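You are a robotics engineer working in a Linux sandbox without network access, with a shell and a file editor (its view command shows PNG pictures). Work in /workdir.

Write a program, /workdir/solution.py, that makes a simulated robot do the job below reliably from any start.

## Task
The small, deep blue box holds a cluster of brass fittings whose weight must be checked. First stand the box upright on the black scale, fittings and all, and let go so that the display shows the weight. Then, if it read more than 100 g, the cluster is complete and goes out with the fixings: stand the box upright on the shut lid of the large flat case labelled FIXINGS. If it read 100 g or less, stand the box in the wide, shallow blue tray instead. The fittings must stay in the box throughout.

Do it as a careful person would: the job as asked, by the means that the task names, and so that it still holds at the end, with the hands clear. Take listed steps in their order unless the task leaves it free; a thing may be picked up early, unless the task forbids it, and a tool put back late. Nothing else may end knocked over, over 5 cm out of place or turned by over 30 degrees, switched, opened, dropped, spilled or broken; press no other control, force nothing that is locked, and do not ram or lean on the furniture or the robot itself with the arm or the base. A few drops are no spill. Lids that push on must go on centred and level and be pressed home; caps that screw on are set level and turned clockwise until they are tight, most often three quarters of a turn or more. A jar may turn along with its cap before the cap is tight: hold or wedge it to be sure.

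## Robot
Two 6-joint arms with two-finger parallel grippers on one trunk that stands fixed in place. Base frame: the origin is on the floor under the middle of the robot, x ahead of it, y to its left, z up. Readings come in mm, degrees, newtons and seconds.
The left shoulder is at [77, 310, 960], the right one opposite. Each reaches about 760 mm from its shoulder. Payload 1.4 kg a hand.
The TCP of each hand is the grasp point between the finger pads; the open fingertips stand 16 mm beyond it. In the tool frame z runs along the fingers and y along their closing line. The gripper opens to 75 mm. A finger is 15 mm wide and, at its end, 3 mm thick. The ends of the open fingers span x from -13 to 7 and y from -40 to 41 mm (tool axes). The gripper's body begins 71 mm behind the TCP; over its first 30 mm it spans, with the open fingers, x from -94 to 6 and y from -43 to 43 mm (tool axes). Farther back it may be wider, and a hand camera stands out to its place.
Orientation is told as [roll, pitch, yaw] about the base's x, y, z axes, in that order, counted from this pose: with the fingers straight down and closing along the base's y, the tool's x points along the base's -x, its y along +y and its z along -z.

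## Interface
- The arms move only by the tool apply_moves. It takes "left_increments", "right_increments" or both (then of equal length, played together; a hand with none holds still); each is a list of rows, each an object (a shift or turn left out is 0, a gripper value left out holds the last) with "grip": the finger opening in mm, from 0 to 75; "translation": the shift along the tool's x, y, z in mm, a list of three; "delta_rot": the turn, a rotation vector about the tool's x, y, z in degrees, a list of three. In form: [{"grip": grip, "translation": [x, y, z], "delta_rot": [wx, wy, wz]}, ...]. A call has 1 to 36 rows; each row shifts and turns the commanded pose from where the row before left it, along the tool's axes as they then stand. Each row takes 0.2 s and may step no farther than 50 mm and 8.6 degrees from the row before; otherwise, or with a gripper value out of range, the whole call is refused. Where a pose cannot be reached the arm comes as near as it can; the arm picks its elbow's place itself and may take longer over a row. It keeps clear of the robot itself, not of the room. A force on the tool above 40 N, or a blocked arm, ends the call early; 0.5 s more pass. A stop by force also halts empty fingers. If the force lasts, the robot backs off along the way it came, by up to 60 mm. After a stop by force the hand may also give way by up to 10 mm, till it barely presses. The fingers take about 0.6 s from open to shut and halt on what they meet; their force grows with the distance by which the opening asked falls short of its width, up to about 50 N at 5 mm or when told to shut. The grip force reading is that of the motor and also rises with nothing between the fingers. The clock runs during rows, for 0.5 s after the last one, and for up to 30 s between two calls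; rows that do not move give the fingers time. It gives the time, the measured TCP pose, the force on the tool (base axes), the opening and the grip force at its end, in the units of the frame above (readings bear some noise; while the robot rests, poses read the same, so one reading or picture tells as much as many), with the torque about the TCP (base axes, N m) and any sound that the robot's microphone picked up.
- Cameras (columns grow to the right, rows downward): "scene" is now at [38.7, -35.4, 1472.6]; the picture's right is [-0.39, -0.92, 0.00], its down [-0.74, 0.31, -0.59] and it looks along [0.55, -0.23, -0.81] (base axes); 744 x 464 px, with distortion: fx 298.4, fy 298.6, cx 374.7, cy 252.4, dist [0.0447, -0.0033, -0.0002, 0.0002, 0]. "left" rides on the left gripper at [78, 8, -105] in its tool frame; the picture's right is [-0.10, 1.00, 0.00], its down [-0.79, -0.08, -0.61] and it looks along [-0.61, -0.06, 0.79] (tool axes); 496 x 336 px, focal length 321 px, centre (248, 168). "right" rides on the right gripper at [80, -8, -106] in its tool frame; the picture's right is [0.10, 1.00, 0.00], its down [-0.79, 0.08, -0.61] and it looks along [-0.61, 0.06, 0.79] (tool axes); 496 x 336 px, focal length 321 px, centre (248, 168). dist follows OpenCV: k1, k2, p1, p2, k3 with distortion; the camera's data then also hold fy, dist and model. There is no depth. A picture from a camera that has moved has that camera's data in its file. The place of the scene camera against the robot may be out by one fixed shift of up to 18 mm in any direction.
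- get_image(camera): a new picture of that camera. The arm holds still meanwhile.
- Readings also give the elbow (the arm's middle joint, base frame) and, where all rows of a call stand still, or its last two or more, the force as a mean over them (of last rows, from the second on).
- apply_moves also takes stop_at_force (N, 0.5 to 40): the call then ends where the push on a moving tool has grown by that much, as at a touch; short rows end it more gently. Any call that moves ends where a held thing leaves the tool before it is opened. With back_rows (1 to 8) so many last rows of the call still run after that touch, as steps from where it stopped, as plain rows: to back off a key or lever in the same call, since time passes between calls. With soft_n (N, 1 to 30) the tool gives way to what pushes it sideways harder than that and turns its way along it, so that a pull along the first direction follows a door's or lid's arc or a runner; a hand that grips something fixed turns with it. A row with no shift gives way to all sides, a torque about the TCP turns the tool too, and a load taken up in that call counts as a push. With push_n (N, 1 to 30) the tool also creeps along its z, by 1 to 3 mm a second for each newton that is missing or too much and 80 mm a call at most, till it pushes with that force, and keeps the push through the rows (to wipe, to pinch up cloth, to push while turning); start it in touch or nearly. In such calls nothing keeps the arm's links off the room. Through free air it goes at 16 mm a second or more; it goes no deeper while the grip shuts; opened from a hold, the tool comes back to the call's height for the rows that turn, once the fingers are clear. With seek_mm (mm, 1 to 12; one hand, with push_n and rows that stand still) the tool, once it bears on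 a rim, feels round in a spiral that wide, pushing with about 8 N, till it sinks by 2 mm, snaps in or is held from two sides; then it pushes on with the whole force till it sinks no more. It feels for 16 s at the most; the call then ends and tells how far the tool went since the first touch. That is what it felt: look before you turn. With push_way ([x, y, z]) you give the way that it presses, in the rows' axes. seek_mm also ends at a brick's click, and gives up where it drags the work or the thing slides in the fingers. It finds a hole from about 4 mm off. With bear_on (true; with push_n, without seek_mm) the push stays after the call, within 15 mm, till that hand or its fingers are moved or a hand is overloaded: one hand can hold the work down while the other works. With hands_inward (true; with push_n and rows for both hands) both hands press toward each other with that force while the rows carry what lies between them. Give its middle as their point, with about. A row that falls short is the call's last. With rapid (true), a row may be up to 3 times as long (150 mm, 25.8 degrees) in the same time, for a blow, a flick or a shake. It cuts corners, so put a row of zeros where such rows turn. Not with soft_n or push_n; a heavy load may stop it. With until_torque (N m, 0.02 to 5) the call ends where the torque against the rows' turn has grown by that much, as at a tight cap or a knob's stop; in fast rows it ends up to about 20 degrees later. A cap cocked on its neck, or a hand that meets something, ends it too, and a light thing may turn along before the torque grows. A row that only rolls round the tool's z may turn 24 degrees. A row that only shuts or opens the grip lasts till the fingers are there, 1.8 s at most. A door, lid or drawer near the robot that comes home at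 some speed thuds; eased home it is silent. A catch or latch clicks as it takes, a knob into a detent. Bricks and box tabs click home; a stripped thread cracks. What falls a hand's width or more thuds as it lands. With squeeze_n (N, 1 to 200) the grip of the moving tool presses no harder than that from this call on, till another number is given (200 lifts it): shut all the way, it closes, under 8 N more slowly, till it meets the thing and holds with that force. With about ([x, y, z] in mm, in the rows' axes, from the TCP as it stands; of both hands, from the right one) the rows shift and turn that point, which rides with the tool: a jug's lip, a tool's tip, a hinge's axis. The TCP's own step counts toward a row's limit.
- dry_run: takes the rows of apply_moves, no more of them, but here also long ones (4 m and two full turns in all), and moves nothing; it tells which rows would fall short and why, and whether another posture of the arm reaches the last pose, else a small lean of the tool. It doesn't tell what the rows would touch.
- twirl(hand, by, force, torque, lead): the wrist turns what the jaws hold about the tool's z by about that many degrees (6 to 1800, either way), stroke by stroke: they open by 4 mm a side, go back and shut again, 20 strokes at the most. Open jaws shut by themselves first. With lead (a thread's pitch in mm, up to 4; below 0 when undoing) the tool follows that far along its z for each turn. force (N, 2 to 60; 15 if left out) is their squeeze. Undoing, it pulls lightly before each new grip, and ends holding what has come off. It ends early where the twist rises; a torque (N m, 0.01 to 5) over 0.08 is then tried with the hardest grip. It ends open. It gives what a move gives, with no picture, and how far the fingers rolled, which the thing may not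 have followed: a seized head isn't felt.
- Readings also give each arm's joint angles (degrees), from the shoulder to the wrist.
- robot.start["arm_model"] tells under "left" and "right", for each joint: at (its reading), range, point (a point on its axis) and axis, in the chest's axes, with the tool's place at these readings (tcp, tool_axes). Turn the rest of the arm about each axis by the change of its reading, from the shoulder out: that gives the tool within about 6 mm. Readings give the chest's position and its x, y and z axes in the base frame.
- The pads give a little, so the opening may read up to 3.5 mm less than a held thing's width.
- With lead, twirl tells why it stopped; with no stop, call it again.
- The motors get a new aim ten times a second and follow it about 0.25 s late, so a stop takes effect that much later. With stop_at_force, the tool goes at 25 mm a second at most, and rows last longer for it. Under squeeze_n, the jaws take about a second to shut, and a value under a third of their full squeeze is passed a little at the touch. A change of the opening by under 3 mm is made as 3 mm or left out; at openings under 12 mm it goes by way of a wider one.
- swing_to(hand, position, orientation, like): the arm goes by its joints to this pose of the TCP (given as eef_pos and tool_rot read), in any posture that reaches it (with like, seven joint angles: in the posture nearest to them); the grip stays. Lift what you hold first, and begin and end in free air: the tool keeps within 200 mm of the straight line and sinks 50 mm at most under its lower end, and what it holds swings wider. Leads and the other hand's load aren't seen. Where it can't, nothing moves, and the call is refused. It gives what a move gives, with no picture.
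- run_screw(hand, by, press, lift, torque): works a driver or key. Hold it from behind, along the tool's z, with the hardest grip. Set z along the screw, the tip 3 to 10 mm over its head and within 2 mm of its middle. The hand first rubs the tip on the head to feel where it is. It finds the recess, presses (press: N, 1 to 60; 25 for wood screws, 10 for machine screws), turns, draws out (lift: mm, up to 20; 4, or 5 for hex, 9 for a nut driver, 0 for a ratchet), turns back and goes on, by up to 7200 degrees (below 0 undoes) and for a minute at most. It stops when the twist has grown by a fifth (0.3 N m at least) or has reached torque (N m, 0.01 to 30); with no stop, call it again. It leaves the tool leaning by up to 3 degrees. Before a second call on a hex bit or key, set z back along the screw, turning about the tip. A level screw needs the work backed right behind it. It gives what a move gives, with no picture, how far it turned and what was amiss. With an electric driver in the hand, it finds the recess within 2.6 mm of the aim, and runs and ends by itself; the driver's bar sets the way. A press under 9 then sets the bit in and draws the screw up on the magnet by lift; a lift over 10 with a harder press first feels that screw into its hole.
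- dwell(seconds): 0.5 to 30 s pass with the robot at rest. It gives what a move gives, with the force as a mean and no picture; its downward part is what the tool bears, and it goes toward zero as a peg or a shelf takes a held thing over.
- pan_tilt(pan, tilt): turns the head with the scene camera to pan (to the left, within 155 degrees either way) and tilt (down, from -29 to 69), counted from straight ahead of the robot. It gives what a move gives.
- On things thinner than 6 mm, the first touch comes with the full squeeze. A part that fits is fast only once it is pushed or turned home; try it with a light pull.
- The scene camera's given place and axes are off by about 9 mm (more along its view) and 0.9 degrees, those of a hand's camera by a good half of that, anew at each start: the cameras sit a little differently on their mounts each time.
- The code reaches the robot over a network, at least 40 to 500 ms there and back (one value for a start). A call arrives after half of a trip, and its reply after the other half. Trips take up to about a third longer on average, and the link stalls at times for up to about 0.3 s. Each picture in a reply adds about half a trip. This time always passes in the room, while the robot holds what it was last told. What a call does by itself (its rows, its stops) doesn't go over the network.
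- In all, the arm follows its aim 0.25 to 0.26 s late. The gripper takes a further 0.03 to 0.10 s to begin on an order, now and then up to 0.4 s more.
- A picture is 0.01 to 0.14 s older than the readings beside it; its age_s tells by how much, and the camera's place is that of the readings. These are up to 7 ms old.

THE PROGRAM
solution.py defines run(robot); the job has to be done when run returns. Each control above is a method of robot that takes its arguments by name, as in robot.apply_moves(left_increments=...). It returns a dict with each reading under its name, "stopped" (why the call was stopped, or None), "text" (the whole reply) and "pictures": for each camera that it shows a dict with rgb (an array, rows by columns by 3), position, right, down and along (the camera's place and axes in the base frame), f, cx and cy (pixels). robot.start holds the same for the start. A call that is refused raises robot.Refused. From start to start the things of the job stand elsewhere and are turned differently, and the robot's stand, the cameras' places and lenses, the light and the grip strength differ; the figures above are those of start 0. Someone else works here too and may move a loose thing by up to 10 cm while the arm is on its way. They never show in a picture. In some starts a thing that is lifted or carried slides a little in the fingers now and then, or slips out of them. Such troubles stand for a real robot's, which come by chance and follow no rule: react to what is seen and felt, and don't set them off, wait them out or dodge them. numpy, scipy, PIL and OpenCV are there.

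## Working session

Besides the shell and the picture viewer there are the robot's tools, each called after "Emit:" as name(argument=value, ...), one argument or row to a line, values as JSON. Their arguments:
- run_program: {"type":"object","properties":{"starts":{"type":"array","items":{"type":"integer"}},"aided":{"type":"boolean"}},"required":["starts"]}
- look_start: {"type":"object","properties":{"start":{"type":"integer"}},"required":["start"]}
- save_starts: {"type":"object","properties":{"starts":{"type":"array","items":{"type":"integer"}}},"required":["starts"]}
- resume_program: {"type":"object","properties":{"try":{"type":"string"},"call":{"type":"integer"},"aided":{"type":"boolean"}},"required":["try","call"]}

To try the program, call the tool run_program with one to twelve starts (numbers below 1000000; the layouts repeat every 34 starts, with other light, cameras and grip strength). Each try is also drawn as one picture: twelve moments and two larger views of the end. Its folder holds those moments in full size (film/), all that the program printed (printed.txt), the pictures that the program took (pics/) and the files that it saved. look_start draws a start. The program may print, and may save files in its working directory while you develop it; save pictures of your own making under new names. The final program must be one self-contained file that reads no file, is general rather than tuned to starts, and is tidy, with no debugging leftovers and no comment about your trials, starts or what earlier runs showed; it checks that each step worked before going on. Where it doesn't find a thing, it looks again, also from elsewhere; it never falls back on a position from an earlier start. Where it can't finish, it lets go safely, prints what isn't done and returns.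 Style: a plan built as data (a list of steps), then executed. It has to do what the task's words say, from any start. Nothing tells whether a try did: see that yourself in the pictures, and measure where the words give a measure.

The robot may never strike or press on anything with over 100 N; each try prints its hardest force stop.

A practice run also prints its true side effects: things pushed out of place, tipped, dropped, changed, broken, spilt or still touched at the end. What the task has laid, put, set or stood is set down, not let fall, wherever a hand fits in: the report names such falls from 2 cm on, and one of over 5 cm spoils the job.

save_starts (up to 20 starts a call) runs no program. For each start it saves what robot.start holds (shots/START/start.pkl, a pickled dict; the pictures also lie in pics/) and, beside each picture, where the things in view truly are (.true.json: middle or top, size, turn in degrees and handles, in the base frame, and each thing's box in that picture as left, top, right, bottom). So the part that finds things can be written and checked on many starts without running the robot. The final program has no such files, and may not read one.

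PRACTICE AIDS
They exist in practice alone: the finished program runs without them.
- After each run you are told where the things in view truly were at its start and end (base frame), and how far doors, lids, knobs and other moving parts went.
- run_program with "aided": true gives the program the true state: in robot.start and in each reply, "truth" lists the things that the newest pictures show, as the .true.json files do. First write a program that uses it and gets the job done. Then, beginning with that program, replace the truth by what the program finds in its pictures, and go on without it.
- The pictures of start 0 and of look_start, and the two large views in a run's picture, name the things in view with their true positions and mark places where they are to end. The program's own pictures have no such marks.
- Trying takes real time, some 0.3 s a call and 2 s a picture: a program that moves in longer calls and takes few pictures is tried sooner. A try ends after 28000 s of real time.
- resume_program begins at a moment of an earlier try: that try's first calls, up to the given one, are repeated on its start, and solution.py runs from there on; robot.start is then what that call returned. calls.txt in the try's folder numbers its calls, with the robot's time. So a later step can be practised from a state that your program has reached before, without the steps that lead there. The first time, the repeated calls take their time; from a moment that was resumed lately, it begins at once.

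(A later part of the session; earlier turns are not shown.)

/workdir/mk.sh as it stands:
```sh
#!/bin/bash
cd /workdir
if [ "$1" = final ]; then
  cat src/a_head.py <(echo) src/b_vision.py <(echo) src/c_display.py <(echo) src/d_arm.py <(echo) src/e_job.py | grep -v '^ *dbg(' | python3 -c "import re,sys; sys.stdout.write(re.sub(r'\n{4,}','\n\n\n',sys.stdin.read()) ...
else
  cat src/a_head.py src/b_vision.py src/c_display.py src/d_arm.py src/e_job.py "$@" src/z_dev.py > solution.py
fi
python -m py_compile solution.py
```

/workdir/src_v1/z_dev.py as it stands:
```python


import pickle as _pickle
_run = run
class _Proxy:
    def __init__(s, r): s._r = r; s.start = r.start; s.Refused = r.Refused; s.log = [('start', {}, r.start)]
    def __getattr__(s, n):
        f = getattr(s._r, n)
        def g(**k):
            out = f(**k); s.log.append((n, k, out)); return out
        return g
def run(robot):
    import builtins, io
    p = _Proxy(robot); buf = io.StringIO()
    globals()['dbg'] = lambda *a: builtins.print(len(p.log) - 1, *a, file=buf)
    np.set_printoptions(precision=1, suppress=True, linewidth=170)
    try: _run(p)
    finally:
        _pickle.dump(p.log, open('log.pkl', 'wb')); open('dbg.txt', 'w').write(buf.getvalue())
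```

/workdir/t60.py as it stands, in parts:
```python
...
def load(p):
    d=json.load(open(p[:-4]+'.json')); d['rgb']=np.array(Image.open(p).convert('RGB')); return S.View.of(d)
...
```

Emit:
run_program(
  starts=[212,213,214,215,216,217,218,219,220,221,222,223],
)

```text
start 212: the program ran to its end; ended at 218 s after 136 calls; force stops 2, the hardest at 40 N; side effects: none; picture: runs/027_start212/film.png
truly, at the start (base frame, mm): junction box middle [516.0, 135.0, 770.0], turned 135.0 degrees; mixing scale middle [655.0, 252.0, 744.0], turned 132.0 degrees; organizer lid middle [575.0, -261.0, 799.0], turned to -0.0 degrees (shut 0.0, open 110.0); abrasive disc middle [308.0, -103.0, 766.0], turned 135.0 degrees; abrasive disc carton middle [290.0, -127.0, 750.0], turned -135.0 degrees; organizer latch middle [403.0, -191.0, 794.0], turned to -0.0 degrees (shut 0.0, open 70.0); masking tape roll middle [400.0, -11.0, 759.0], turned 135.0 degrees; brass elbow middle [495.0, 152.0, 746.0], turned 135.0 degrees; wire nut middle [442.0, -286.0, 751.0], turned -177.0 degrees; brass tee middle [527.0, 121.0, 746.0], turned 135.0 degrees; corner bracket middle [499.0, -230.0, 759.0], turned 149.0 degrees; corner bracket middle [541.0, -187.0, 759.0], turned 164.0 degrees; screw organizer middle [574.0, -263.0, 766.0], turned -135.0 degrees
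truly, at the end (base frame, mm): junction box middle [569.0, -231.0, 845.0], turned 133.0 degrees; mixing scale middle [656.0, 252.0, 744.0], turned 132.0 degrees; organizer lid middle [575.0, -261.0, 799.0], turned to -0.0 degrees (shut 0.0, open 110.0); wire nut middle [442.0, -286.0, 751.0], turned -177.0 degrees
truly, parts that move: organizer lid turns from 0 (shut) to 110 (open) degrees: -0 at the start, -0 to -0 on the way, -0 at the end; organizer latch turns from 0 (shut) to 70 (open) degrees: -0 at the start, -0 to -0 on the way, -0 at the end; mixing scale tare button slides from 0 (shut) to 2 (open) mm: -0 at the start, -0 to -0 on the way, -0 at the end
The scale reads 130 g.
Setback: the left arm was stopped: stopped in row 2 (left hand): the force on the tool passed its limit at 40 N (the readings are from after the stop); the commanded pose is now the measured one.
Done.

start 213: the program ran to its end; ended at 173 s after 136 calls; force stops 0; side effects: none; picture: runs/027_start213/film.png
truly, at the start (base frame, mm): junction box middle [551.0, 99.0, 770.0], turned 135.0 degrees; mixing scale middle [687.0, 196.0, 744.0], turned -51.0 degrees; organizer lid middle [610.0, -297.0, 799.0], turned to -0.0 degrees (shut 0.0, open 110.0); abrasive disc middle [343.0, -138.0, 766.0], turned 135.0 degrees; abrasive disc carton middle [325.0, -163.0, 750.0], turned -135.0 degrees; organizer latch middle [439.0, -227.0, 794.0], turned to -0.0 degrees (shut 0.0, open 70.0); masking tape roll middle [435.0, -46.0, 759.0], turned 135.0 degrees; wire nut middle [477.0, -322.0, 751.0], turned -177.0 degrees; brass tee middle [562.0, 86.0, 746.0], turned 135.0 degrees; corner bracket middle [534.0, -265.0, 759.0], turned 149.0 degrees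; corner bracket middle [576.0, -223.0, 759.0], turned 164.0 degrees; mixing scale tare button middle [655.0, 99.0, 754.0], slid to -0.0 (shut 0.0, open 2.0); screw organizer middle [609.0, -298.0, 766.0], turned -135.0 degrees
truly, at the end (base frame, mm): junction box middle [596.0, -280.0, 845.0], turned -177.0 degrees; mixing scale middle [687.0, 196.0, 744.0], turned -51.0 degrees; organizer lid middle [610.0, -297.0, 799.0], turned to -0.0 degrees (shut 0.0, open 110.0); wire nut middle [477.0, -322.0, 751.0], turned -177.0 degrees
truly, parts that move: organizer lid turns from 0 (shut) to 110 (open) degrees: -0 at the start, -0 to -0 on the way, -0 at the end; organizer latch turns from 0 (shut) to 70 (open) degrees: -0 at the start, -0 to -0 on the way, -0 at the end; mixing scale tare button slides from 0 (shut) to 2 (open) mm: -0 at the start, -0 to -0 on the way, -0 at the end
The scale reads 130 g.
Done.

start 214: the program ran to its end; ended at 163 s after 95 calls; force stops 0; side effects: none; picture: runs/027_start214/film.png
truly, at the start (base frame, mm): junction box middle [480.0, 170.0, 770.0], turned 135.0 degrees; mixing scale middle [619.0, 272.0, 744.0], turned 139.0 degrees; organizer lid middle [539.0, -226.0, 799.0], turned to -0.0 degrees (shut 0.0, open 110.0); organizer latch middle [368.0, -156.0, 794.0], turned to -0.0 degrees (shut 0.0, open 70.0); abrasive disc middle [272.0, -67.0, 766.0], turned 135.0 degrees; abrasive disc carton middle [255.0, -92.0, 750.0], turned -135.0 degrees; masking tape roll middle [364.0, 25.0, 759.0], turned 135.0 degrees; wire nut middle [407.0, -251.0, 751.0], turned -177.0 degrees; brass tee middle [492.0, 157.0, 746.0], turned 135.0 degrees; corner bracket middle [463.0, -194.0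, 759.0], turned 149.0 degrees; corner bracket middle [506.0, -152.0, 759.0], turned 164.0 degrees; driver bit middle [562.0, -95.0, 742.0], turned 135.0 degrees; screw organizer middle [539.0, -228.0, 766.0], turned -135.0 degrees; driver bit middle [604.0, -53.0, 742.0], turned 135.0 degrees; wire nut middle [520.0, -364.0, 751.0], turned 140.0 degrees; corner bracket middle [576.0, -308.0, 759.0], turned 142.0 degrees
truly, at the end (base frame, mm): junction box middle [525.0, -206.0, 845.0], turned 132.0 degrees; mixing scale middle [619.0, 272.0, 744.0], turned 139.0 degrees; organizer lid middle [539.0, -226.0, 799.0], turned to -0.0 degrees (shut 0.0, open 110.0); wire nut middle [477.0, -407.0, 751.0], turned -179.0 degrees; wire nut middle [407.0, -251.0, 751.0], turned -177.0 degrees; wire nut middle [520.0, -364.0, 751.0], turned 140.0 degrees
truly, parts that move: organizer lid turns from 0 (shut) to 110 (open) degrees: -0 at the start, -0 to -0 on the way, -0 at the end; organizer latch turns from 0 (shut) to 70 (open) degrees: -0 at the start, -0 to -0 on the way, -0 at the end; mixing scale tare button slides from 0 (shut) to 2 (open) mm: -0 at the start, -0 to -0 on the way, -0 at the end
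The scale reads 130 g.
Done.

start 215: the program ran to its end; ended at 133 s after 90 calls; force stops 0; side effects: none; picture: runs/027_start215/film.png
truly, at the start (base frame, mm): junction box middle [551.0, 170.0, 770.0], turned 135.0 degrees; mixing scale middle [677.0, 277.0, 744.0], turned -38.0 degrees; organizer lid middle [610.0, -226.0, 799.0], turned to -0.0 degrees (shut 0.0, open 110.0); abrasive disc middle [343.0, -67.0, 766.0], turned 135.0 degrees; abrasive disc carton middle [325.0, -92.0, 750.0], turned -135.0 degrees; organizer latch middle [439.0, -156.0, 794.0], turned to -0.0 degrees (shut 0.0, open 70.0); masking tape roll middle [435.0, 25.0, 759.0], turned 135.0 degrees; wire nut middle [477.0, -251.0, 751.0], turned -177.0 degrees; corner bracket middle [534.0, -194.0, 759.0], turned 149.0 degrees; corner bracket middle [576.0, -152.0, 759.0], turned 164.0 degrees; screw organizer middle [609.0, -228.0, 766.0], turned -135.0 degrees; brass tee middle [562.0, 157.0, 746.0], turned 135.0 degrees; driver bit middle [675.0, -53.0, 742.0], turned 135.0 degrees; wire nut middle [590.0, -364.0, 751.0], turned 140.0 degrees
truly, at the end (base frame, mm): junction box middle [587.0, -194.0, 845.0], turned 137.0 degrees; mixing scale middle [677.0, 277.0, 744.0], turned -38.0 degrees; organizer lid middle [610.0, -226.0, 799.0], turned to -0.0 degrees (shut 0.0, open 110.0)
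truly, parts that move: organizer lid turns from 0 (shut) to 110 (open) degrees: -0 at the start, -0 to -0 on the way, -0 at the end; organizer latch turns from 0 (shut) to 70 (open) degrees: -0 at the start, -0 to -0 on the way, -0 at the end; mixing scale tare button slides from 0 (shut) to 2 (open) mm: -0 at the start, -0 to -0 on the way, -0 at the end
The scale reads 130 g.
Done.

start 216: the program ran to its end; ended at 174 s after 135 calls; force stops 0; side effects: none; picture: runs/027_start216/film.png
truly, at the start (base frame, mm): junction box middle [516.0, 135.0, 770.0], turned 135.0 degrees; mixing scale middle [675.0, 200.0, 744.0], turned 50.0 degrees; organizer lid middle [575.0, -261.0, 799.0], turned to -0.0 degrees (shut 0.0, open 110.0); abrasive disc middle [308.0, -103.0, 766.0], turned 135.0 degrees; organizer latch middle [403.0, -191.0, 794.0], turned to -0.0 degrees (shut 0.0, open 70.0); abrasive disc carton middle [290.0, -127.0, 750.0], turned -135.0 degrees; masking tape roll middle [400.0, -11.0, 759.0], turned 135.0 degrees; wire nut middle [442.0, -286.0, 751.0], turned -177.0 degrees; corner bracket middle [541.0, -187.0, 759.0], turned 164.0 degrees; driver bit middle [597.0, -130.0, 742.0], turned 135.0 degrees; screw organizer middle [574.0, -263.0, 766.0], turned -135.0 degrees; brass tee middle [527.0, 121.0, 746.0], turned 135.0 degrees; brass elbow middle [495.0, 152.0, 746.0], turned 135.0 degrees; driver bit middle [640.0, -88.0, 742.0], turned 135.0 degrees
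truly, at the end (base frame, mm): junction box middle [560.0, -243.0, 845.0], turned -174.0 degrees; mixing scale middle [675.0, 200.0, 744.0], turned 50.0 degrees; organizer lid middle [575.0, -261.0, 799.0], turned to -0.0 degrees (shut 0.0, open 110.0); wire nut middle [442.0, -286.0, 751.0], turned -177.0 degrees
truly, parts that move: organizer lid turns from 0 (shut) to 110 (open) degrees: -0 at the start, -0 to -0 on the way, -0 at the end; organizer latch turns from 0 (shut) to 70 (open) degrees: -0 at the start, -0 to -0 on the way, -0 at the end; mixing scale tare button slides from 0 (shut) to 2 (open) mm: -0 at the start, -0 to -0 on the way, -0 at the end
The scale reads 130 g.
Done.

start 217: the program ran to its end; ended at 219 s after 156 calls; force stops 0; side effects: none; picture: runs/027_start217/film.png
truly, at the start (base frame, mm): junction box middle [516.0, 135.0, 770.0], turned 135.0 degrees; mixing scale middle [649.0, 216.0, 744.0], turned -122.0 degrees; organizer lid middle [575.0, -261.0, 799.0], turned to -0.0 degrees (shut 0.0, open 110.0); abrasive disc middle [308.0, -103.0, 766.0], turned 135.0 degrees; organizer latch middle [403.0, -191.0, 794.0], turned to -0.0 degrees (shut 0.0, open 70.0); abrasive disc carton middle [290.0, -127.0, 750.0], turned -135.0 degrees; masking tape roll middle [400.0, -11.0, 759.0], turned 135.0 degrees; wire nut middle [442.0, -286.0, 751.0], turned -177.0 degrees; corner bracket middle [499.0, -230.0, 759.0], turned 149.0 degrees; corner bracket middle [541.0, -187.0, 759.0], turned 164.0 degrees; driver bit middle [597.0, -130.0, 742.0], turned 135.0 degrees; brass tee middle [527.0, 121.0, 746.0], turned 135.0 degrees; screw organizer middle [574.0, -263.0, 766.0], turned -135.0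 degrees; mixing scale tare button middle [547.0, 215.0, 754.0], slid to -0.0 (shut 0.0, open 2.0); driver bit middle [640.0, -88.0, 742.0], turned 135.0 degrees; wire nut middle [555.0, -400.0, 751.0], turned 140.0 degrees
truly, at the end (base frame, mm): junction box middle [570.0, -235.0, 845.0], turned -171.0 degrees; mixing scale middle [649.0, 216.0, 744.0], turned -122.0 degrees; organizer lid middle [575.0, -261.0, 799.0], turned to -0.0 degrees (shut 0.0, open 110.0); wire nut middle [442.0, -286.0, 751.0], turned -177.0 degrees; wire nut middle [555.0, -400.0, 751.0], turned 140.0 degrees; organizer latch middle [403.0, -191.0, 794.0], turned to -0.0 degrees (shut 0.0, open 70.0)
truly, parts that move: organizer lid turns from 0 (shut) to 110 (open) degrees: -0 at the start, -0 to -0 on the way, -0 at the end; organizer latch turns from 0 (shut) to 70 (open) degrees: -0 at the start, -0 to -0 on the way, -0 at the end; mixing scale tare button slides from 0 (shut) to 2 (open) mm: -0 at the start, -0 to -0 on the way, -0 at the end
The scale reads 130 g.
Setback: the left arm was stopped: stopped in row 7 (left hand): the held thing left the tool; the commanded pose is now the measured one.
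Done.

start 218: the program ran to its end; ended at 118 s after 91 calls; force stops 0; side effects: none; picture: runs/027_start218/film.png
truly, at the start (base frame, mm): junction box middle [516.0, 135.0, 770.0], turned 135.0 degrees; mixing scale middle [687.0, 206.0, 744.0], turned -130.0 degrees; organizer lid middle [575.0, -261.0, 799.0], turned to -0.0 degrees (shut 0.0, open 110.0); abrasive disc middle [308.0, -103.0, 766.0], turned 135.0 degrees; organizer latch middle [403.0, -191.0, 794.0], turned to -0.0 degrees (shut 0.0, open 70.0); abrasive disc carton middle [290.0, -127.0, 750.0], turned -135.0 degrees; masking tape roll middle [400.0, -11.0, 759.0], turned 135.0 degrees; wire nut middle [442.0, -286.0, 751.0], turned -177.0 degrees; corner bracket middle [499.0, -230.0, 759.0], turned 149.0 degrees; corner bracket middle [541.0, -187.0, 759.0], turned 164.0 degrees; brass tee middle [527.0, 121.0, 746.0], turned 135.0 degrees; screw organizer middle [574.0, -263.0, 766.0], turned -135.0 degrees; mixing scale tare button middle [585.0, 219.0, 754.0], slid to -0.0 (shut 0.0, open 2.0); driver bit middle [640.0, -88.0, 742.0], turned 135.0 degrees; wire nut middle [555.0, -400.0, 751.0], turned 140.0 degrees
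truly, at the end (base frame, mm): junction box middle [559.0, -239.0, 845.0], turned 132.0 degrees; mixing scale middle [687.0, 206.0, 744.0], turned -130.0 degrees; organizer lid middle [575.0, -261.0, 799.0], turned to -0.0 degrees (shut 0.0, open 110.0)
truly, parts that move: organizer lid turns from 0 (shut) to 110 (open) degrees: -0 at the start, -0 to -0 on the way, -0 at the end; organizer latch turns from 0 (shut) to 70 (open) degrees: -0 at the start, -0 to -0 on the way, -0 at the end; mixing scale tare button slides from 0 (shut) to 2 (open) mm: -0 at the start, -0 to -0 on the way, -0 at the end
The scale reads 130 g.
Done.

start 219: the program ran to its end; ended at 133 s after 96 calls; force stops 0; side effects: none; picture: runs/027_start219/film.png
truly, at the start (base frame, mm): junction box middle [480.0, 170.0, 770.0], turned 135.0 degrees; mixing scale middle [626.0, 259.0, 744.0], turned -52.0 degrees; organizer lid middle [539.0, -226.0, 799.0], turned to -0.0 degrees (shut 0.0, open 110.0); organizer latch middle [368.0, -156.0, 794.0], turned to -0.0 degrees (shut 0.0, open 70.0); abrasive disc middle [272.0, -67.0, 766.0], turned 135.0 degrees; abrasive disc carton middle [255.0, -92.0, 750.0], turned -135.0 degrees; masking tape roll middle [364.0, 25.0, 759.0], turned 135.0 degrees; brass elbow middle [460.0, 187.0, 746.0], turned 135.0 degrees; brass tee middle [492.0, 157.0, 746.0], turned 135.0 degrees; wire nut middle [407.0, -251.0, 751.0], turned -177.0 degrees; corner bracket middle [463.0, -194.0, 759.0], turned 149.0 degrees; corner bracket middle [506.0, -152.0, 759.0], turned 164.0 degrees; driver bit middle [562.0, -95.0, 742.0], turned 135.0 degrees; mixing scale tare button middle [592.0, 163.0, 754.0], slid to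 -0.0 (shut 0.0, open 2.0); screw organizer middle [539.0, -228.0, 766.0], turned -135.0 degrees; driver bit middle [604.0, -53.0, 742.0], turned 135.0 degrees
truly, at the end (base frame, mm): junction box middle [513.0, -227.0, 845.0], turned 131.0 degrees; mixing scale middle [626.0, 259.0, 744.0], turned -52.0 degrees; organizer lid middle [539.0, -226.0, 799.0], turned to -0.0 degrees (shut 0.0, open 110.0); wire nut middle [477.0, -407.0, 751.0], turned -179.0 degrees; wire nut middle [520.0, -364.0, 751.0], turned 140.0 degrees
truly, parts that move: organizer lid turns from 0 (shut) to 110 (open) degrees: -0 at the start, -0 to -0 on the way, -0 at the end; organizer latch turns from 0 (shut) to 70 (open) degrees: -0 at the start, -0 to -0 on the way, -0 at the end; mixing scale tare button slides from 0 (shut) to 2 (open) mm: -0 at the start, -0 to -0 on the way, -0 at the end
The scale reads 130 g.
Done.

start 220: the program ran to its end; ended at 331 s after 203 calls; force stops 0; side effects: none; picture: runs/027_start220/film.png
truly, at the start (base frame, mm): junction box middle [586.0, 135.0, 770.0], turned 135.0 degrees; mixing scale middle [754.0, 218.0, 744.0], turned 32.0 degrees; organizer lid middle [645.0, -261.0, 799.0], turned to -0.0 degrees (shut 0.0, open 110.0); abrasive disc middle [378.0, -103.0, 766.0], turned 135.0 degrees; abrasive disc carton middle [361.0, -127.0, 750.0], turned -135.0 degrees; organizer latch middle [474.0, -191.0, 794.0], turned to -0.0 degrees (shut 0.0, open 70.0); masking tape roll middle [470.0, -11.0, 759.0], turned 135.0 degrees; corner bracket middle [569.0, -230.0, 759.0], turned 149.0 degrees; corner bracket middle [612.0, -187.0, 759.0], turned 164.0 degrees; brass tee middle [598.0, 121.0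, 746.0], turned 135.0 degrees; screw organizer middle [645.0, -263.0, 766.0], turned -135.0 degrees
truly, at the end (base frame, mm): junction box middle [648.0, -228.0, 845.0], turned -175.0 degrees; mixing scale middle [754.0, 218.0, 744.0], turned 32.0 degrees; organizer lid middle [645.0, -261.0, 799.0], turned to -0.0 degrees (shut 0.0, open 110.0)
truly, parts that move: organizer lid turns from 0 (shut) to 110 (open) degrees: -0 at the start, -0 to -0 on the way, -0 at the end; organizer latch turns from 0 (shut) to 70 (open) degrees: -0 at the start, -0 to -0 on the way, -0 at the end; mixing scale tare button slides from 0 (shut) to 2 (open) mm: -0 at the start, -0 to -0 on the way, -0 at the end
Setback: the box has slid too far in the fingers.
The scale reads 130 g.
Setback: the box has slipped out of the fingers.
Setback: the right arm was stopped: stopped in row 1 (right hand): the held thing left the tool; the commanded pose is now the measured one.
Setback: the box has slid too far in the fingers.
Done.

start 221: the program ran to its end; ended at 242 s after 136 calls; force stops 0; side effects: none; picture: runs/027_start221/film.png
truly, at the start (base frame, mm): junction box middle [586.0, 135.0, 770.0], turned 135.0 degrees; mixing scale middle [721.0, 276.0, 744.0], turned -136.0 degrees; organizer lid middle [645.0, -261.0, 799.0], turned to -0.0 degrees (shut 0.0, open 110.0); abrasive disc middle [378.0, -103.0, 766.0], turned 135.0 degrees; abrasive disc carton middle [361.0, -127.0, 750.0], turned -135.0 degrees; masking tape roll middle [470.0, -11.0, 759.0], turned 135.0 degrees; organizer latch middle [474.0, -191.0, 794.0], turned to -0.0 degrees (shut 0.0, open 70.0); brass tee middle [598.0, 121.0, 746.0], turned 135.0 degrees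; mixing scale tare button middle [621.0, 300.0, 754.0], slid to -0.0 (shut 0.0, open 2.0); wire nut middle [513.0, -286.0, 751.0], turned -177.0 degrees; corner bracket middle [569.0, -230.0, 759.0], turned 149.0 degrees
truly, at the end (base frame, mm): junction box middle [639.0, -238.0, 845.0], turned -176.0 degrees; mixing scale middle [721.0, 276.0, 744.0], turned -136.0 degrees; organizer lid middle [645.0, -261.0, 799.0], turned to -0.0 degrees (shut 0.0, open 110.0)
truly, parts that move: organizer lid turns from 0 (shut) to 110 (open) degrees: -0 at the start, -0 to -0 on the way, -0 at the end; organizer latch turns from 0 (shut) to 70 (open) degrees: -0 at the start, -0 to -0 on the way, -0 at the end; mixing scale tare button slides from 0 (shut) to 2 (open) mm: -0 at the start, -0 to -0 on the way, -0 at the end
The scale reads 130 g.
Done.

start 222: the program ran to its end; ended at 133 s after 98 calls; force stops 0; side effects: none; picture: runs/027_start222/film.png
truly, at the start (base frame, mm): junction box middle [480.0, 99.0, 770.0], turned 135.0 degrees; mixing scale middle [617.0, 199.0, 744.0], turned 61.0 degrees; organizer lid middle [539.0, -297.0, 799.0], turned to -0.0 degrees (shut 0.0, open 110.0); abrasive disc middle [272.0, -138.0, 766.0], turned 135.0 degrees; organizer latch middle [368.0, -227.0, 794.0], turned to -0.0 degrees (shut 0.0, open 70.0); abrasive disc carton middle [255.0, -163.0, 750.0], turned -135.0 degrees; masking tape roll middle [364.0, -46.0, 759.0], turned 135.0 degrees; wire nut middle [407.0, -322.0, 751.0], turned -177.0 degrees; corner bracket middle [463.0, -265.0, 759.0], turned 149.0 degrees; corner bracket middle [506.0, -223.0, 759.0], turned 164.0 degrees; driver bit middle [562.0, -166.0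, 742.0], turned 135.0 degrees; screw organizer middle [539.0, -298.0, 766.0], turned -135.0 degrees; brass tee middle [492.0, 86.0, 746.0], turned 135.0 degrees; brass elbow middle [460.0, 117.0, 746.0], turned 135.0 degrees; driver bit middle [604.0, -123.0, 742.0], turned 135.0 degrees; wire nut middle [520.0, -435.0, 751.0], turned 140.0 degrees
truly, at the end (base frame, mm): junction box middle [517.0, -262.0, 845.0], turned 129.0 degrees; mixing scale middle [617.0, 199.0, 744.0], turned 61.0 degrees; organizer lid middle [539.0, -297.0, 799.0], turned to -0.0 degrees (shut 0.0, open 110.0); wire nut middle [407.0, -322.0, 751.0], turned -177.0 degrees; wire nut middle [520.0, -435.0, 751.0], turned 140.0 degrees; organizer latch middle [368.0, -227.0, 794.0], turned to -0.0 degrees (shut 0.0, open 70.0)
truly, parts that move: organizer lid turns from 0 (shut) to 110 (open) degrees: -0 at the start, -0 to -0 on the way, -0 at the end; organizer latch turns from 0 (shut) to 70 (open) degrees: -0 at the start, -0 to -0 on the way, -0 at the end; mixing scale tare button slides from 0 (shut) to 2 (open) mm: -0 at the start, -0 to -0 on the way, -0 at the end
The scale reads 130 g.
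Done.

start 223: the program ran to its end; ended at 171 s after 132 calls; force stops 0; side effects: none; picture: runs/027_start223/film.png
truly, at the start (base frame, mm): junction box middle [516.0, 64.0, 770.0], turned 135.0 degrees; mixing scale middle [682.0, 127.0, 744.0], turned 63.0 degrees; organizer lid middle [575.0, -332.0, 799.0], turned to -0.0 degrees (shut 0.0, open 110.0); abrasive disc middle [308.0, -173.0, 766.0], turned 135.0 degrees; abrasive disc carton middle [290.0, -198.0, 750.0], turned -135.0 degrees; masking tape roll middle [400.0, -81.0, 759.0], turned 135.0 degrees; organizer latch middle [403.0, -262.0, 794.0], turned to -0.0 degrees (shut 0.0, open 70.0); brass tee middle [527.0, 51.0, 746.0], turned 135.0 degrees; wire nut middle [442.0, -357.0, 751.0], turned -177.0 degrees; corner bracket middle [499.0, -301.0, 759.0], turned 149.0 degrees; corner bracket middle [541.0, -258.0, 759.0], turned 164.0 degrees; screw organizer middle [574.0, -334.0, 766.0], turned -135.0 degrees
truly, at the end (base frame, mm): junction box middle [559.0, -316.0, 845.0], turned 178.0 degrees; mixing scale middle [682.0, 127.0, 744.0], turned 63.0 degrees; organizer lid middle [575.0, -332.0, 799.0], turned to -0.0 degrees (shut 0.0, open 110.0); wire nut middle [442.0, -357.0, 751.0], turned -177.0 degrees; organizer latch middle [403.0, -262.0, 794.0], turned to -0.0 degrees (shut 0.0, open 70.0); wire nut middle [555.0, -470.0, 751.0], turned 140.0 degrees
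truly, parts that move: organizer lid turns from 0 (shut) to 110 (open) degrees: -0 at the start, -0 to -0 on the way, -0 at the end; organizer latch turns from 0 (shut) to 70 (open) degrees: -0 at the start, -0 to -0 on the way, -0 at the end; mixing scale tare button slides from 0 (shut) to 2 (open) mm: -0 at the start, -0 to -0 on the way, -0 at the end
The scale reads 130 g.
Done.
```

View /workdir/runs/027_start212/film.png

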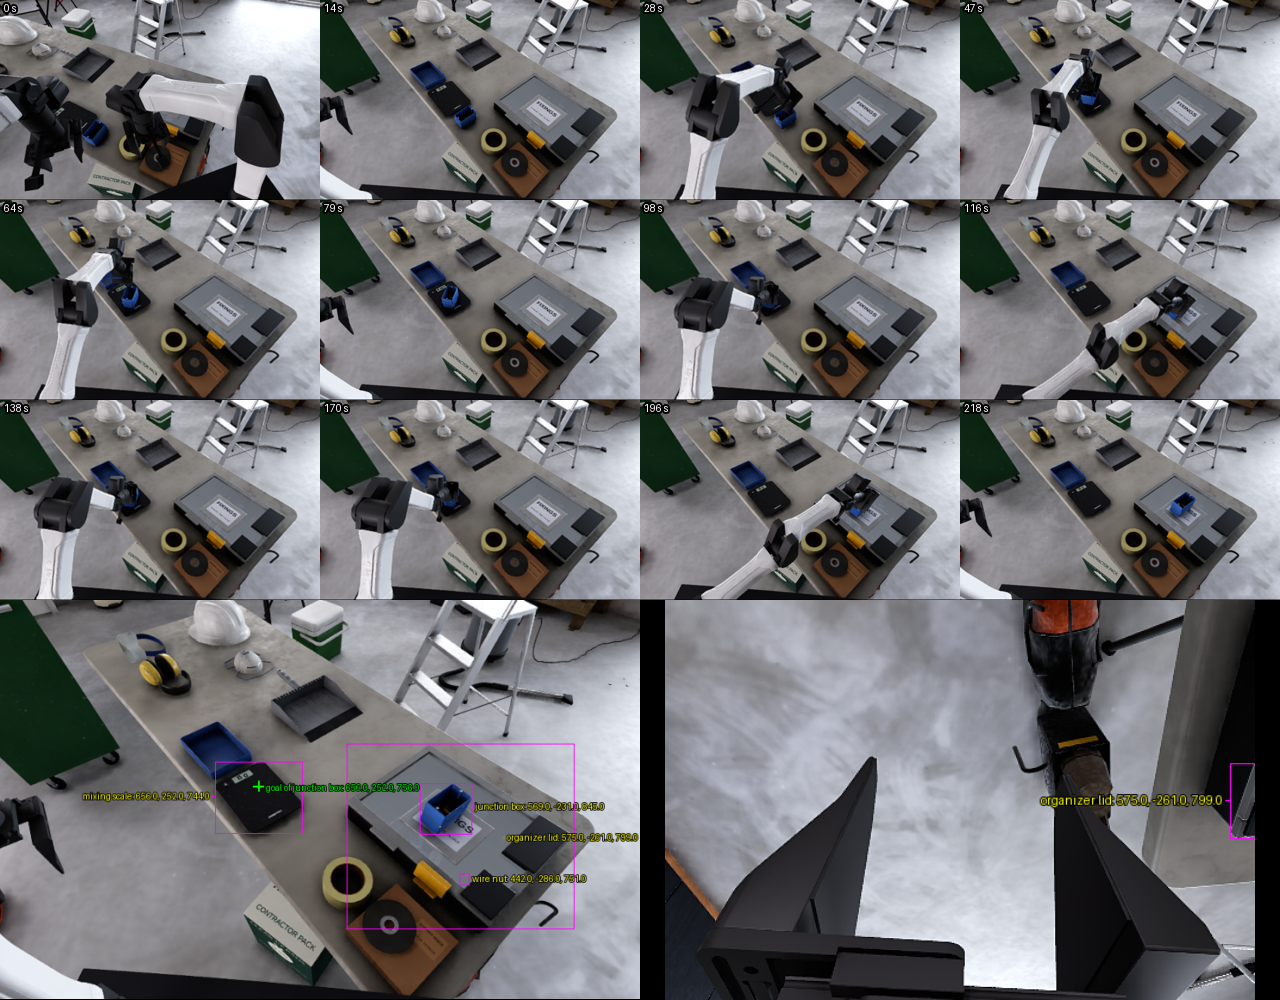

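```bash
cd /workdir && cat runs/027_start212/calls.txt | awk '{printf "%s:%s:%s%s | ", $1,$2,substr($4,1,5),($5?"("$5" "$6" "$7" "$8")":"")}'; echo; ls runs/027_start212/pics/*.png | xargs -n1 basename | tr '\n' ' '; cat src/z_dev.py; cat t50.py
```

```text
1:4.9:apply | 2:8.3:apply | 3:9.6:dwell | 4:9.9:get_i | 5:11.3:dwell | 6:11.7:get_i | 7:13.4:pan_t | 8:13.7:get_i | 9:20.3:apply | 10:21.7:dwell | 11:21.9:get_i | 12:22.5:get_i | 13:24.4:apply | 14:25.7:dwell | 15:26.0:get_i | 16:27.6:apply | 17:28.6:apply | 18:31.0:apply | 19:32.0:apply | 20:33.4:dwell | 21:33.8:get_i | 22:35.9:apply | 23:37.6:apply | 24:39.0:dwell | 25:39.3:get_i | 26:42.0:apply | 27:43.0:apply | 28:44.3:apply | 29:45.5:dwell | 30:45.9:get_i | 31:46.5:get_i | 32:48.2:apply | 33:49.3:apply | 34:50.3:apply | 35:51.4:apply | 36:52.4:apply | 37:53.5:apply | 38:54.6:apply | 39:56.0:apply | 40:58.4:apply | 41:63.1:apply | 42:64.4:dwell | 43:64.8:get_i | 44:66.3:apply | 45:67.6:dwell | 46:67.9:get_i | 47:74.6:apply | 48:75.8:pan_t | 49:76.2:get_i | 50:79.0:pan_t | 51:79.3:get_i | 52:86.5:apply | 53:87.8:dwell | 54:88.1:get_i | 55:91.4:apply | 56:92.7:dwell | 57:93.0:get_i | 58:94.5:apply | 59:95.8:apply | 60:97.9:apply | 61:99.2:dwell | 62:99.5:get_i | 63:101.6:apply | 64:103.0:apply | 65:104.2:apply | 66:105.5:dwell | 67:105.9:get_i | 68:108.5:apply | 69:109.9:dwell | 70:110.2:get_i | 71:114.7:apply | 72:116.1:apply | 73:117.5:dwell | 74:117.7:get_i | 75:119.3:apply | 76:120.6:apply | 77:121.6:apply | 78:122.9:apply | 79:124.1:apply | 80:125.3:dwell | 81:125.6:get_i | 82:131.1:apply | 83:132.2:apply | 84:133.5:dwell | 85:133.8:get_i | 86:137.1:apply | 87:138.1:apply | 88:139.1:apply | 89:140.1:apply | 90:141.3:apply | 91:142.3:apply | 92:143.7:apply | 93:145.9:apply | 94:150.2:apply | 95:151.5:pan_t | 96:151.8:get_i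 | 97:159.0:apply | 98:160.3:dwell | 99:160.7:get_i | 100:164.2:apply | 101:165.4:dwell | 102:165.8:get_i | 103:167.2:apply | 104:168.4:apply | 105:170.3:apply | 106:171.6:dwell | 107:171.8:get_i | 108:174.0:apply | 109:175.4:apply | 110:176.7:dwell | 111:177.0:get_i | 112:179.6:apply | 113:180.7:apply | 114:181.9:apply | 115:183.2:dwell | 116:183.5:get_i | 117:187.8:apply | 118:189.2:apply | 119:190.7:dwell | 120:191.0:get_i | 121:192.7:apply | 122:193.9:apply | 123:195.3:dwell | 124:195.7:get_i | 125:196.5:get_i | 126:198.7:apply | 127:199.8:apply | 128:200.8:apply | 129:201.8:apply | 130:203.0:apply | 131:204.4:apply | 132:206.7:apply | 133:214.7:apply | 134:216.1:apply | 135:217.4:pan_t | 136:217.8:get_i | 
000_left.png 000_right.png 000_scene.png 005_right.png 007_left.png 010_scene.png 014_left.png 015_scene.png 018_left.png 026_left.png 031_left.png 037_left.png 038_scene.png 053_left.png 056_left.png 060_scene.png 062_scene.png 066_left.png 070_left.png 076_left.png 082_left.png 086_left.png 091_left.png 099_left.png 104_left.png 117_scene.png 121_left.png 124_left.png 130_left.png 134_left.png 140_left.png 145_left.png 149_left.png 150_scene.png 162_scene.png 

import pickle as _pickle
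_run = run
_snaps = []
def _flat(p): return (p.at, p.axes)
def _hook(job_class):
    slide0, box0, pic0 = job_class.see_slide, job_class.see_box, Hand.picture
    def picture(s):
        s.last = pic0(s); return s.last
    def snap(kind, job, given, got, lean, extra):
        h = job.hand; v = h.last; log = job.robot.log
        t = [x for x in log[-1][2].get('truth', []) if x['name'] == 'junction box']
        _snaps.append(dict(kind=kind, call=len(log) - 1, cam=_flat(v.pose), M=v.matrix, given=_flat(given), got=got and _flat(got), read=_flat(h.read_pose), lean=lean, hidden=h.hidden(),
                           truth=t and t[0], width=h.reading('grip_width'), extra=extra, side=h.side, grasp=job.grasp and _flat(job.grasp)))
    def see_slide(s, held, *a, **k):
        r = slide0(s, held, *a, **k); snap('slide', s, held, r[0], s.hand.lean, r[1]); return r
    def see_box(s, guess, *a, **k):
        lean, r = s.hand.lean, (None, None)
        try: r = box0(s, guess, *a, **k)
        finally: snap('box', s, guess, r[0], lean, (r[1], s.hand.lean_spread, k))
        return r
    job_class.see_slide, job_class.see_box, Hand.picture = see_slide, see_box, picture
_hook(Job)
class _Proxy:
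    def __init__(s, r): s._r = r; s.start = r.start; s.Refused = r.Refused; s.log = [('start', {}, r.start)]
    def __getattr__(s, n):
        f = getattr(s._r, n)
        def g(**k):
            out = f(**k); s.log.append((n, k, out)); return out
        return g
def run(robot):
    import builtins, io
    p = _Proxy(robot); buf = io.StringIO()
    globals()['dbg'] = lambda *a: builtins.print(len(p.log) - 1, *a, file=buf)
    np.set_printoptions(precision=1, suppress=True, linewidth=170)
    _snaps.clear()
    try: _run(p)
    finally:
        _pickle.dump(p.log, open('log.pkl', 'wb')); open('dbg.txt', 'w').write(buf.getvalue()); _pickle.dump(_snaps, open('shots.pkl', 'wb'))
exec(open('ld.py').read())
for spec in sys.argv[1:]:
    run,a,b,side=spec.split(','); a,b=int(a),int(b)
    log=pickle.load(open(f'runs/{run}/log.pkl','rb')); d=open(f'runs/{run}/dbg.txt').read().split('\n'); print(run)
    for i in range(a,b):
        n,k,r=log[i]; rows=k.get(side+'_increments'); notes=[l[len(str(i)):70] for l in d if l.startswith(f'{i} ') and 'STEP' not in l]
        if side+'_tool_rot' not in r: print(i,notes); continue
        ax=Rotation.from_euler("xyz",r[side+"_tool_rot"],degrees=True).as_matrix()@FINGERS_DOWN
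        mv=rows and (ax@np.sum([x.get('translation',[0,0,0]) for x in rows],0)).round()
        print(i,n[:5],mv,r[side+'_eef_pos'],r[side+'_contact_force'],r[side+'_grip_width'],notes)
```

```bash
cd /workdir && python3 - <<'EOF'
import json,numpy as np
from PIL import Image
ims=[]
for n in ('076','082','086','091','099','145'):
    p=f'runs/027_start212/pics/{n}_left'
    d=json.load(open(p+'.json')); print(n,d['position'],d['along'])
    ims.append(np.array(Image.open(p+'.png').convert('RGB')))
d=json.load(open('runs/027_start212/pics/149_left.json')); print(d)
Image.fromarray(np.vstack([np.hstack(ims[:3]),np.hstack(ims[3:])])).save('look61.png')
EOF
sed -n 70,82p runs/027_start212/calls.txt
```

```text
076 [482.9, 260.0, 785.5] [0.9711, -0.1946, 0.138]
082 [481.5, 260.2, 814.0] [0.973, -0.1962, 0.1214]
086 [463.6, 165.2, 872.6] [0.9225, -0.3765, 0.0857]
091 [457.6, -115.8, 858.3] [0.6108, -0.7853, 0.1008]
099 [457.4, -113.5, 872.9] [0.608, -0.7811, 0.1422]
145 [467.1, -123.8, 858.4] [0.6069, -0.7772, 0.1661]
{'position': [468.9, -125.9, 878.1], 'right': [0.7791, 0.6237, 0.0645], 'down': [-0.1774, 0.1207, 0.9767], 'along': [0.6014, -0.7723, 0.2046], 'f': 320.9, 'cx': 248.0, 'cy': 168.0, 'age_s': 0.047}
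70 110.2 s get_image
71 114.7 s apply_moves
72 116.1 s apply_moves
73 117.5 s dwell
74 117.7 s get_image
75 119.3 s apply_moves
76 120.6 s apply_moves
77 121.6 s apply_moves
78 122.9 s apply_moves
79 124.1 s apply_moves
80 125.3 s dwell
81 125.6 s get_image
82 131.1 s apply_moves
```

View /workdir/look61.png

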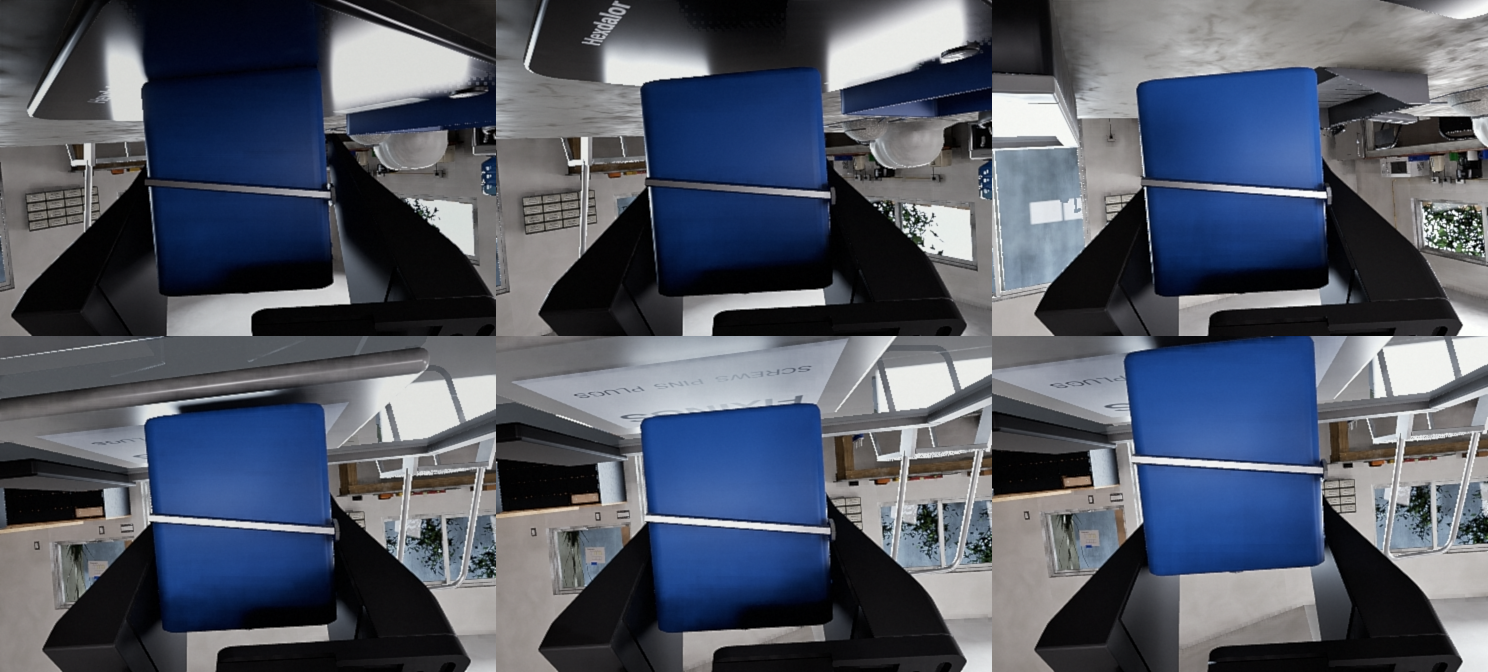

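```bash
cd /workdir && cp solution.py solution_v5_final.py && rm -rf src_v5 && cp -r src src_v5 && ./mk.sh && grep -c dbg solution.py
```

```text
22
```

Emit:
run_program(
  starts=[212],
  aided=true,
)

```text
start 212: the program ran to its end; ended at 209 s after 140 calls; force stops 1, the hardest at 40 N; side effects: none; picture: runs/028_start212/film.png
truly, at the start (base frame, mm): junction box middle [516.0, 135.0, 770.0], turned 135.0 degrees; mixing scale middle [655.0, 252.0, 744.0], turned 132.0 degrees; organizer lid middle [575.0, -261.0, 799.0], turned to -0.0 degrees (shut 0.0, open 110.0); abrasive disc middle [308.0, -103.0, 766.0], turned 135.0 degrees; abrasive disc carton middle [290.0, -127.0, 750.0], turned -135.0 degrees; organizer latch middle [403.0, -191.0, 794.0], turned to -0.0 degrees (shut 0.0, open 70.0); masking tape roll middle [400.0, -11.0, 759.0], turned 135.0 degrees; brass elbow middle [495.0, 152.0, 746.0], turned 135.0 degrees; wire nut middle [442.0, -286.0, 751.0], turned -177.0 degrees; brass tee middle [527.0, 121.0, 746.0], turned 135.0 degrees; corner bracket middle [499.0, -230.0, 759.0], turned 149.0 degrees; corner bracket middle [541.0, -187.0, 759.0], turned 164.0 degrees; screw organizer middle [574.0, -263.0, 766.0], turned -135.0 degrees
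truly, at the end (base frame, mm): junction box middle [553.0, -219.0, 845.0], turned 132.0 degrees; mixing scale middle [655.0, 252.0, 744.0], turned 132.0 degrees; organizer lid middle [575.0, -261.0, 799.0], turned to -0.0 degrees (shut 0.0, open 110.0); wire nut middle [442.0, -286.0, 751.0], turned -177.0 degrees
truly, parts that move: organizer lid turns from 0 (shut) to 110 (open) degrees: -0 at the start, -0 to -0 on the way, -0 at the end; organizer latch turns from 0 (shut) to 70 (open) degrees: -0 at the start, -0 to -0 on the way, -0 at the end; mixing scale tare button slides from 0 (shut) to 2 (open) mm: -0 at the start, -0 to -0 on the way, -0 at the end
Setback: the left arm was stopped: stopped in row 3 (left hand): the force on the tool passed its limit at 40 N (the readings are from after the stop); the commanded pose is now the measured one.
The scale reads 130 g.
Done.
```

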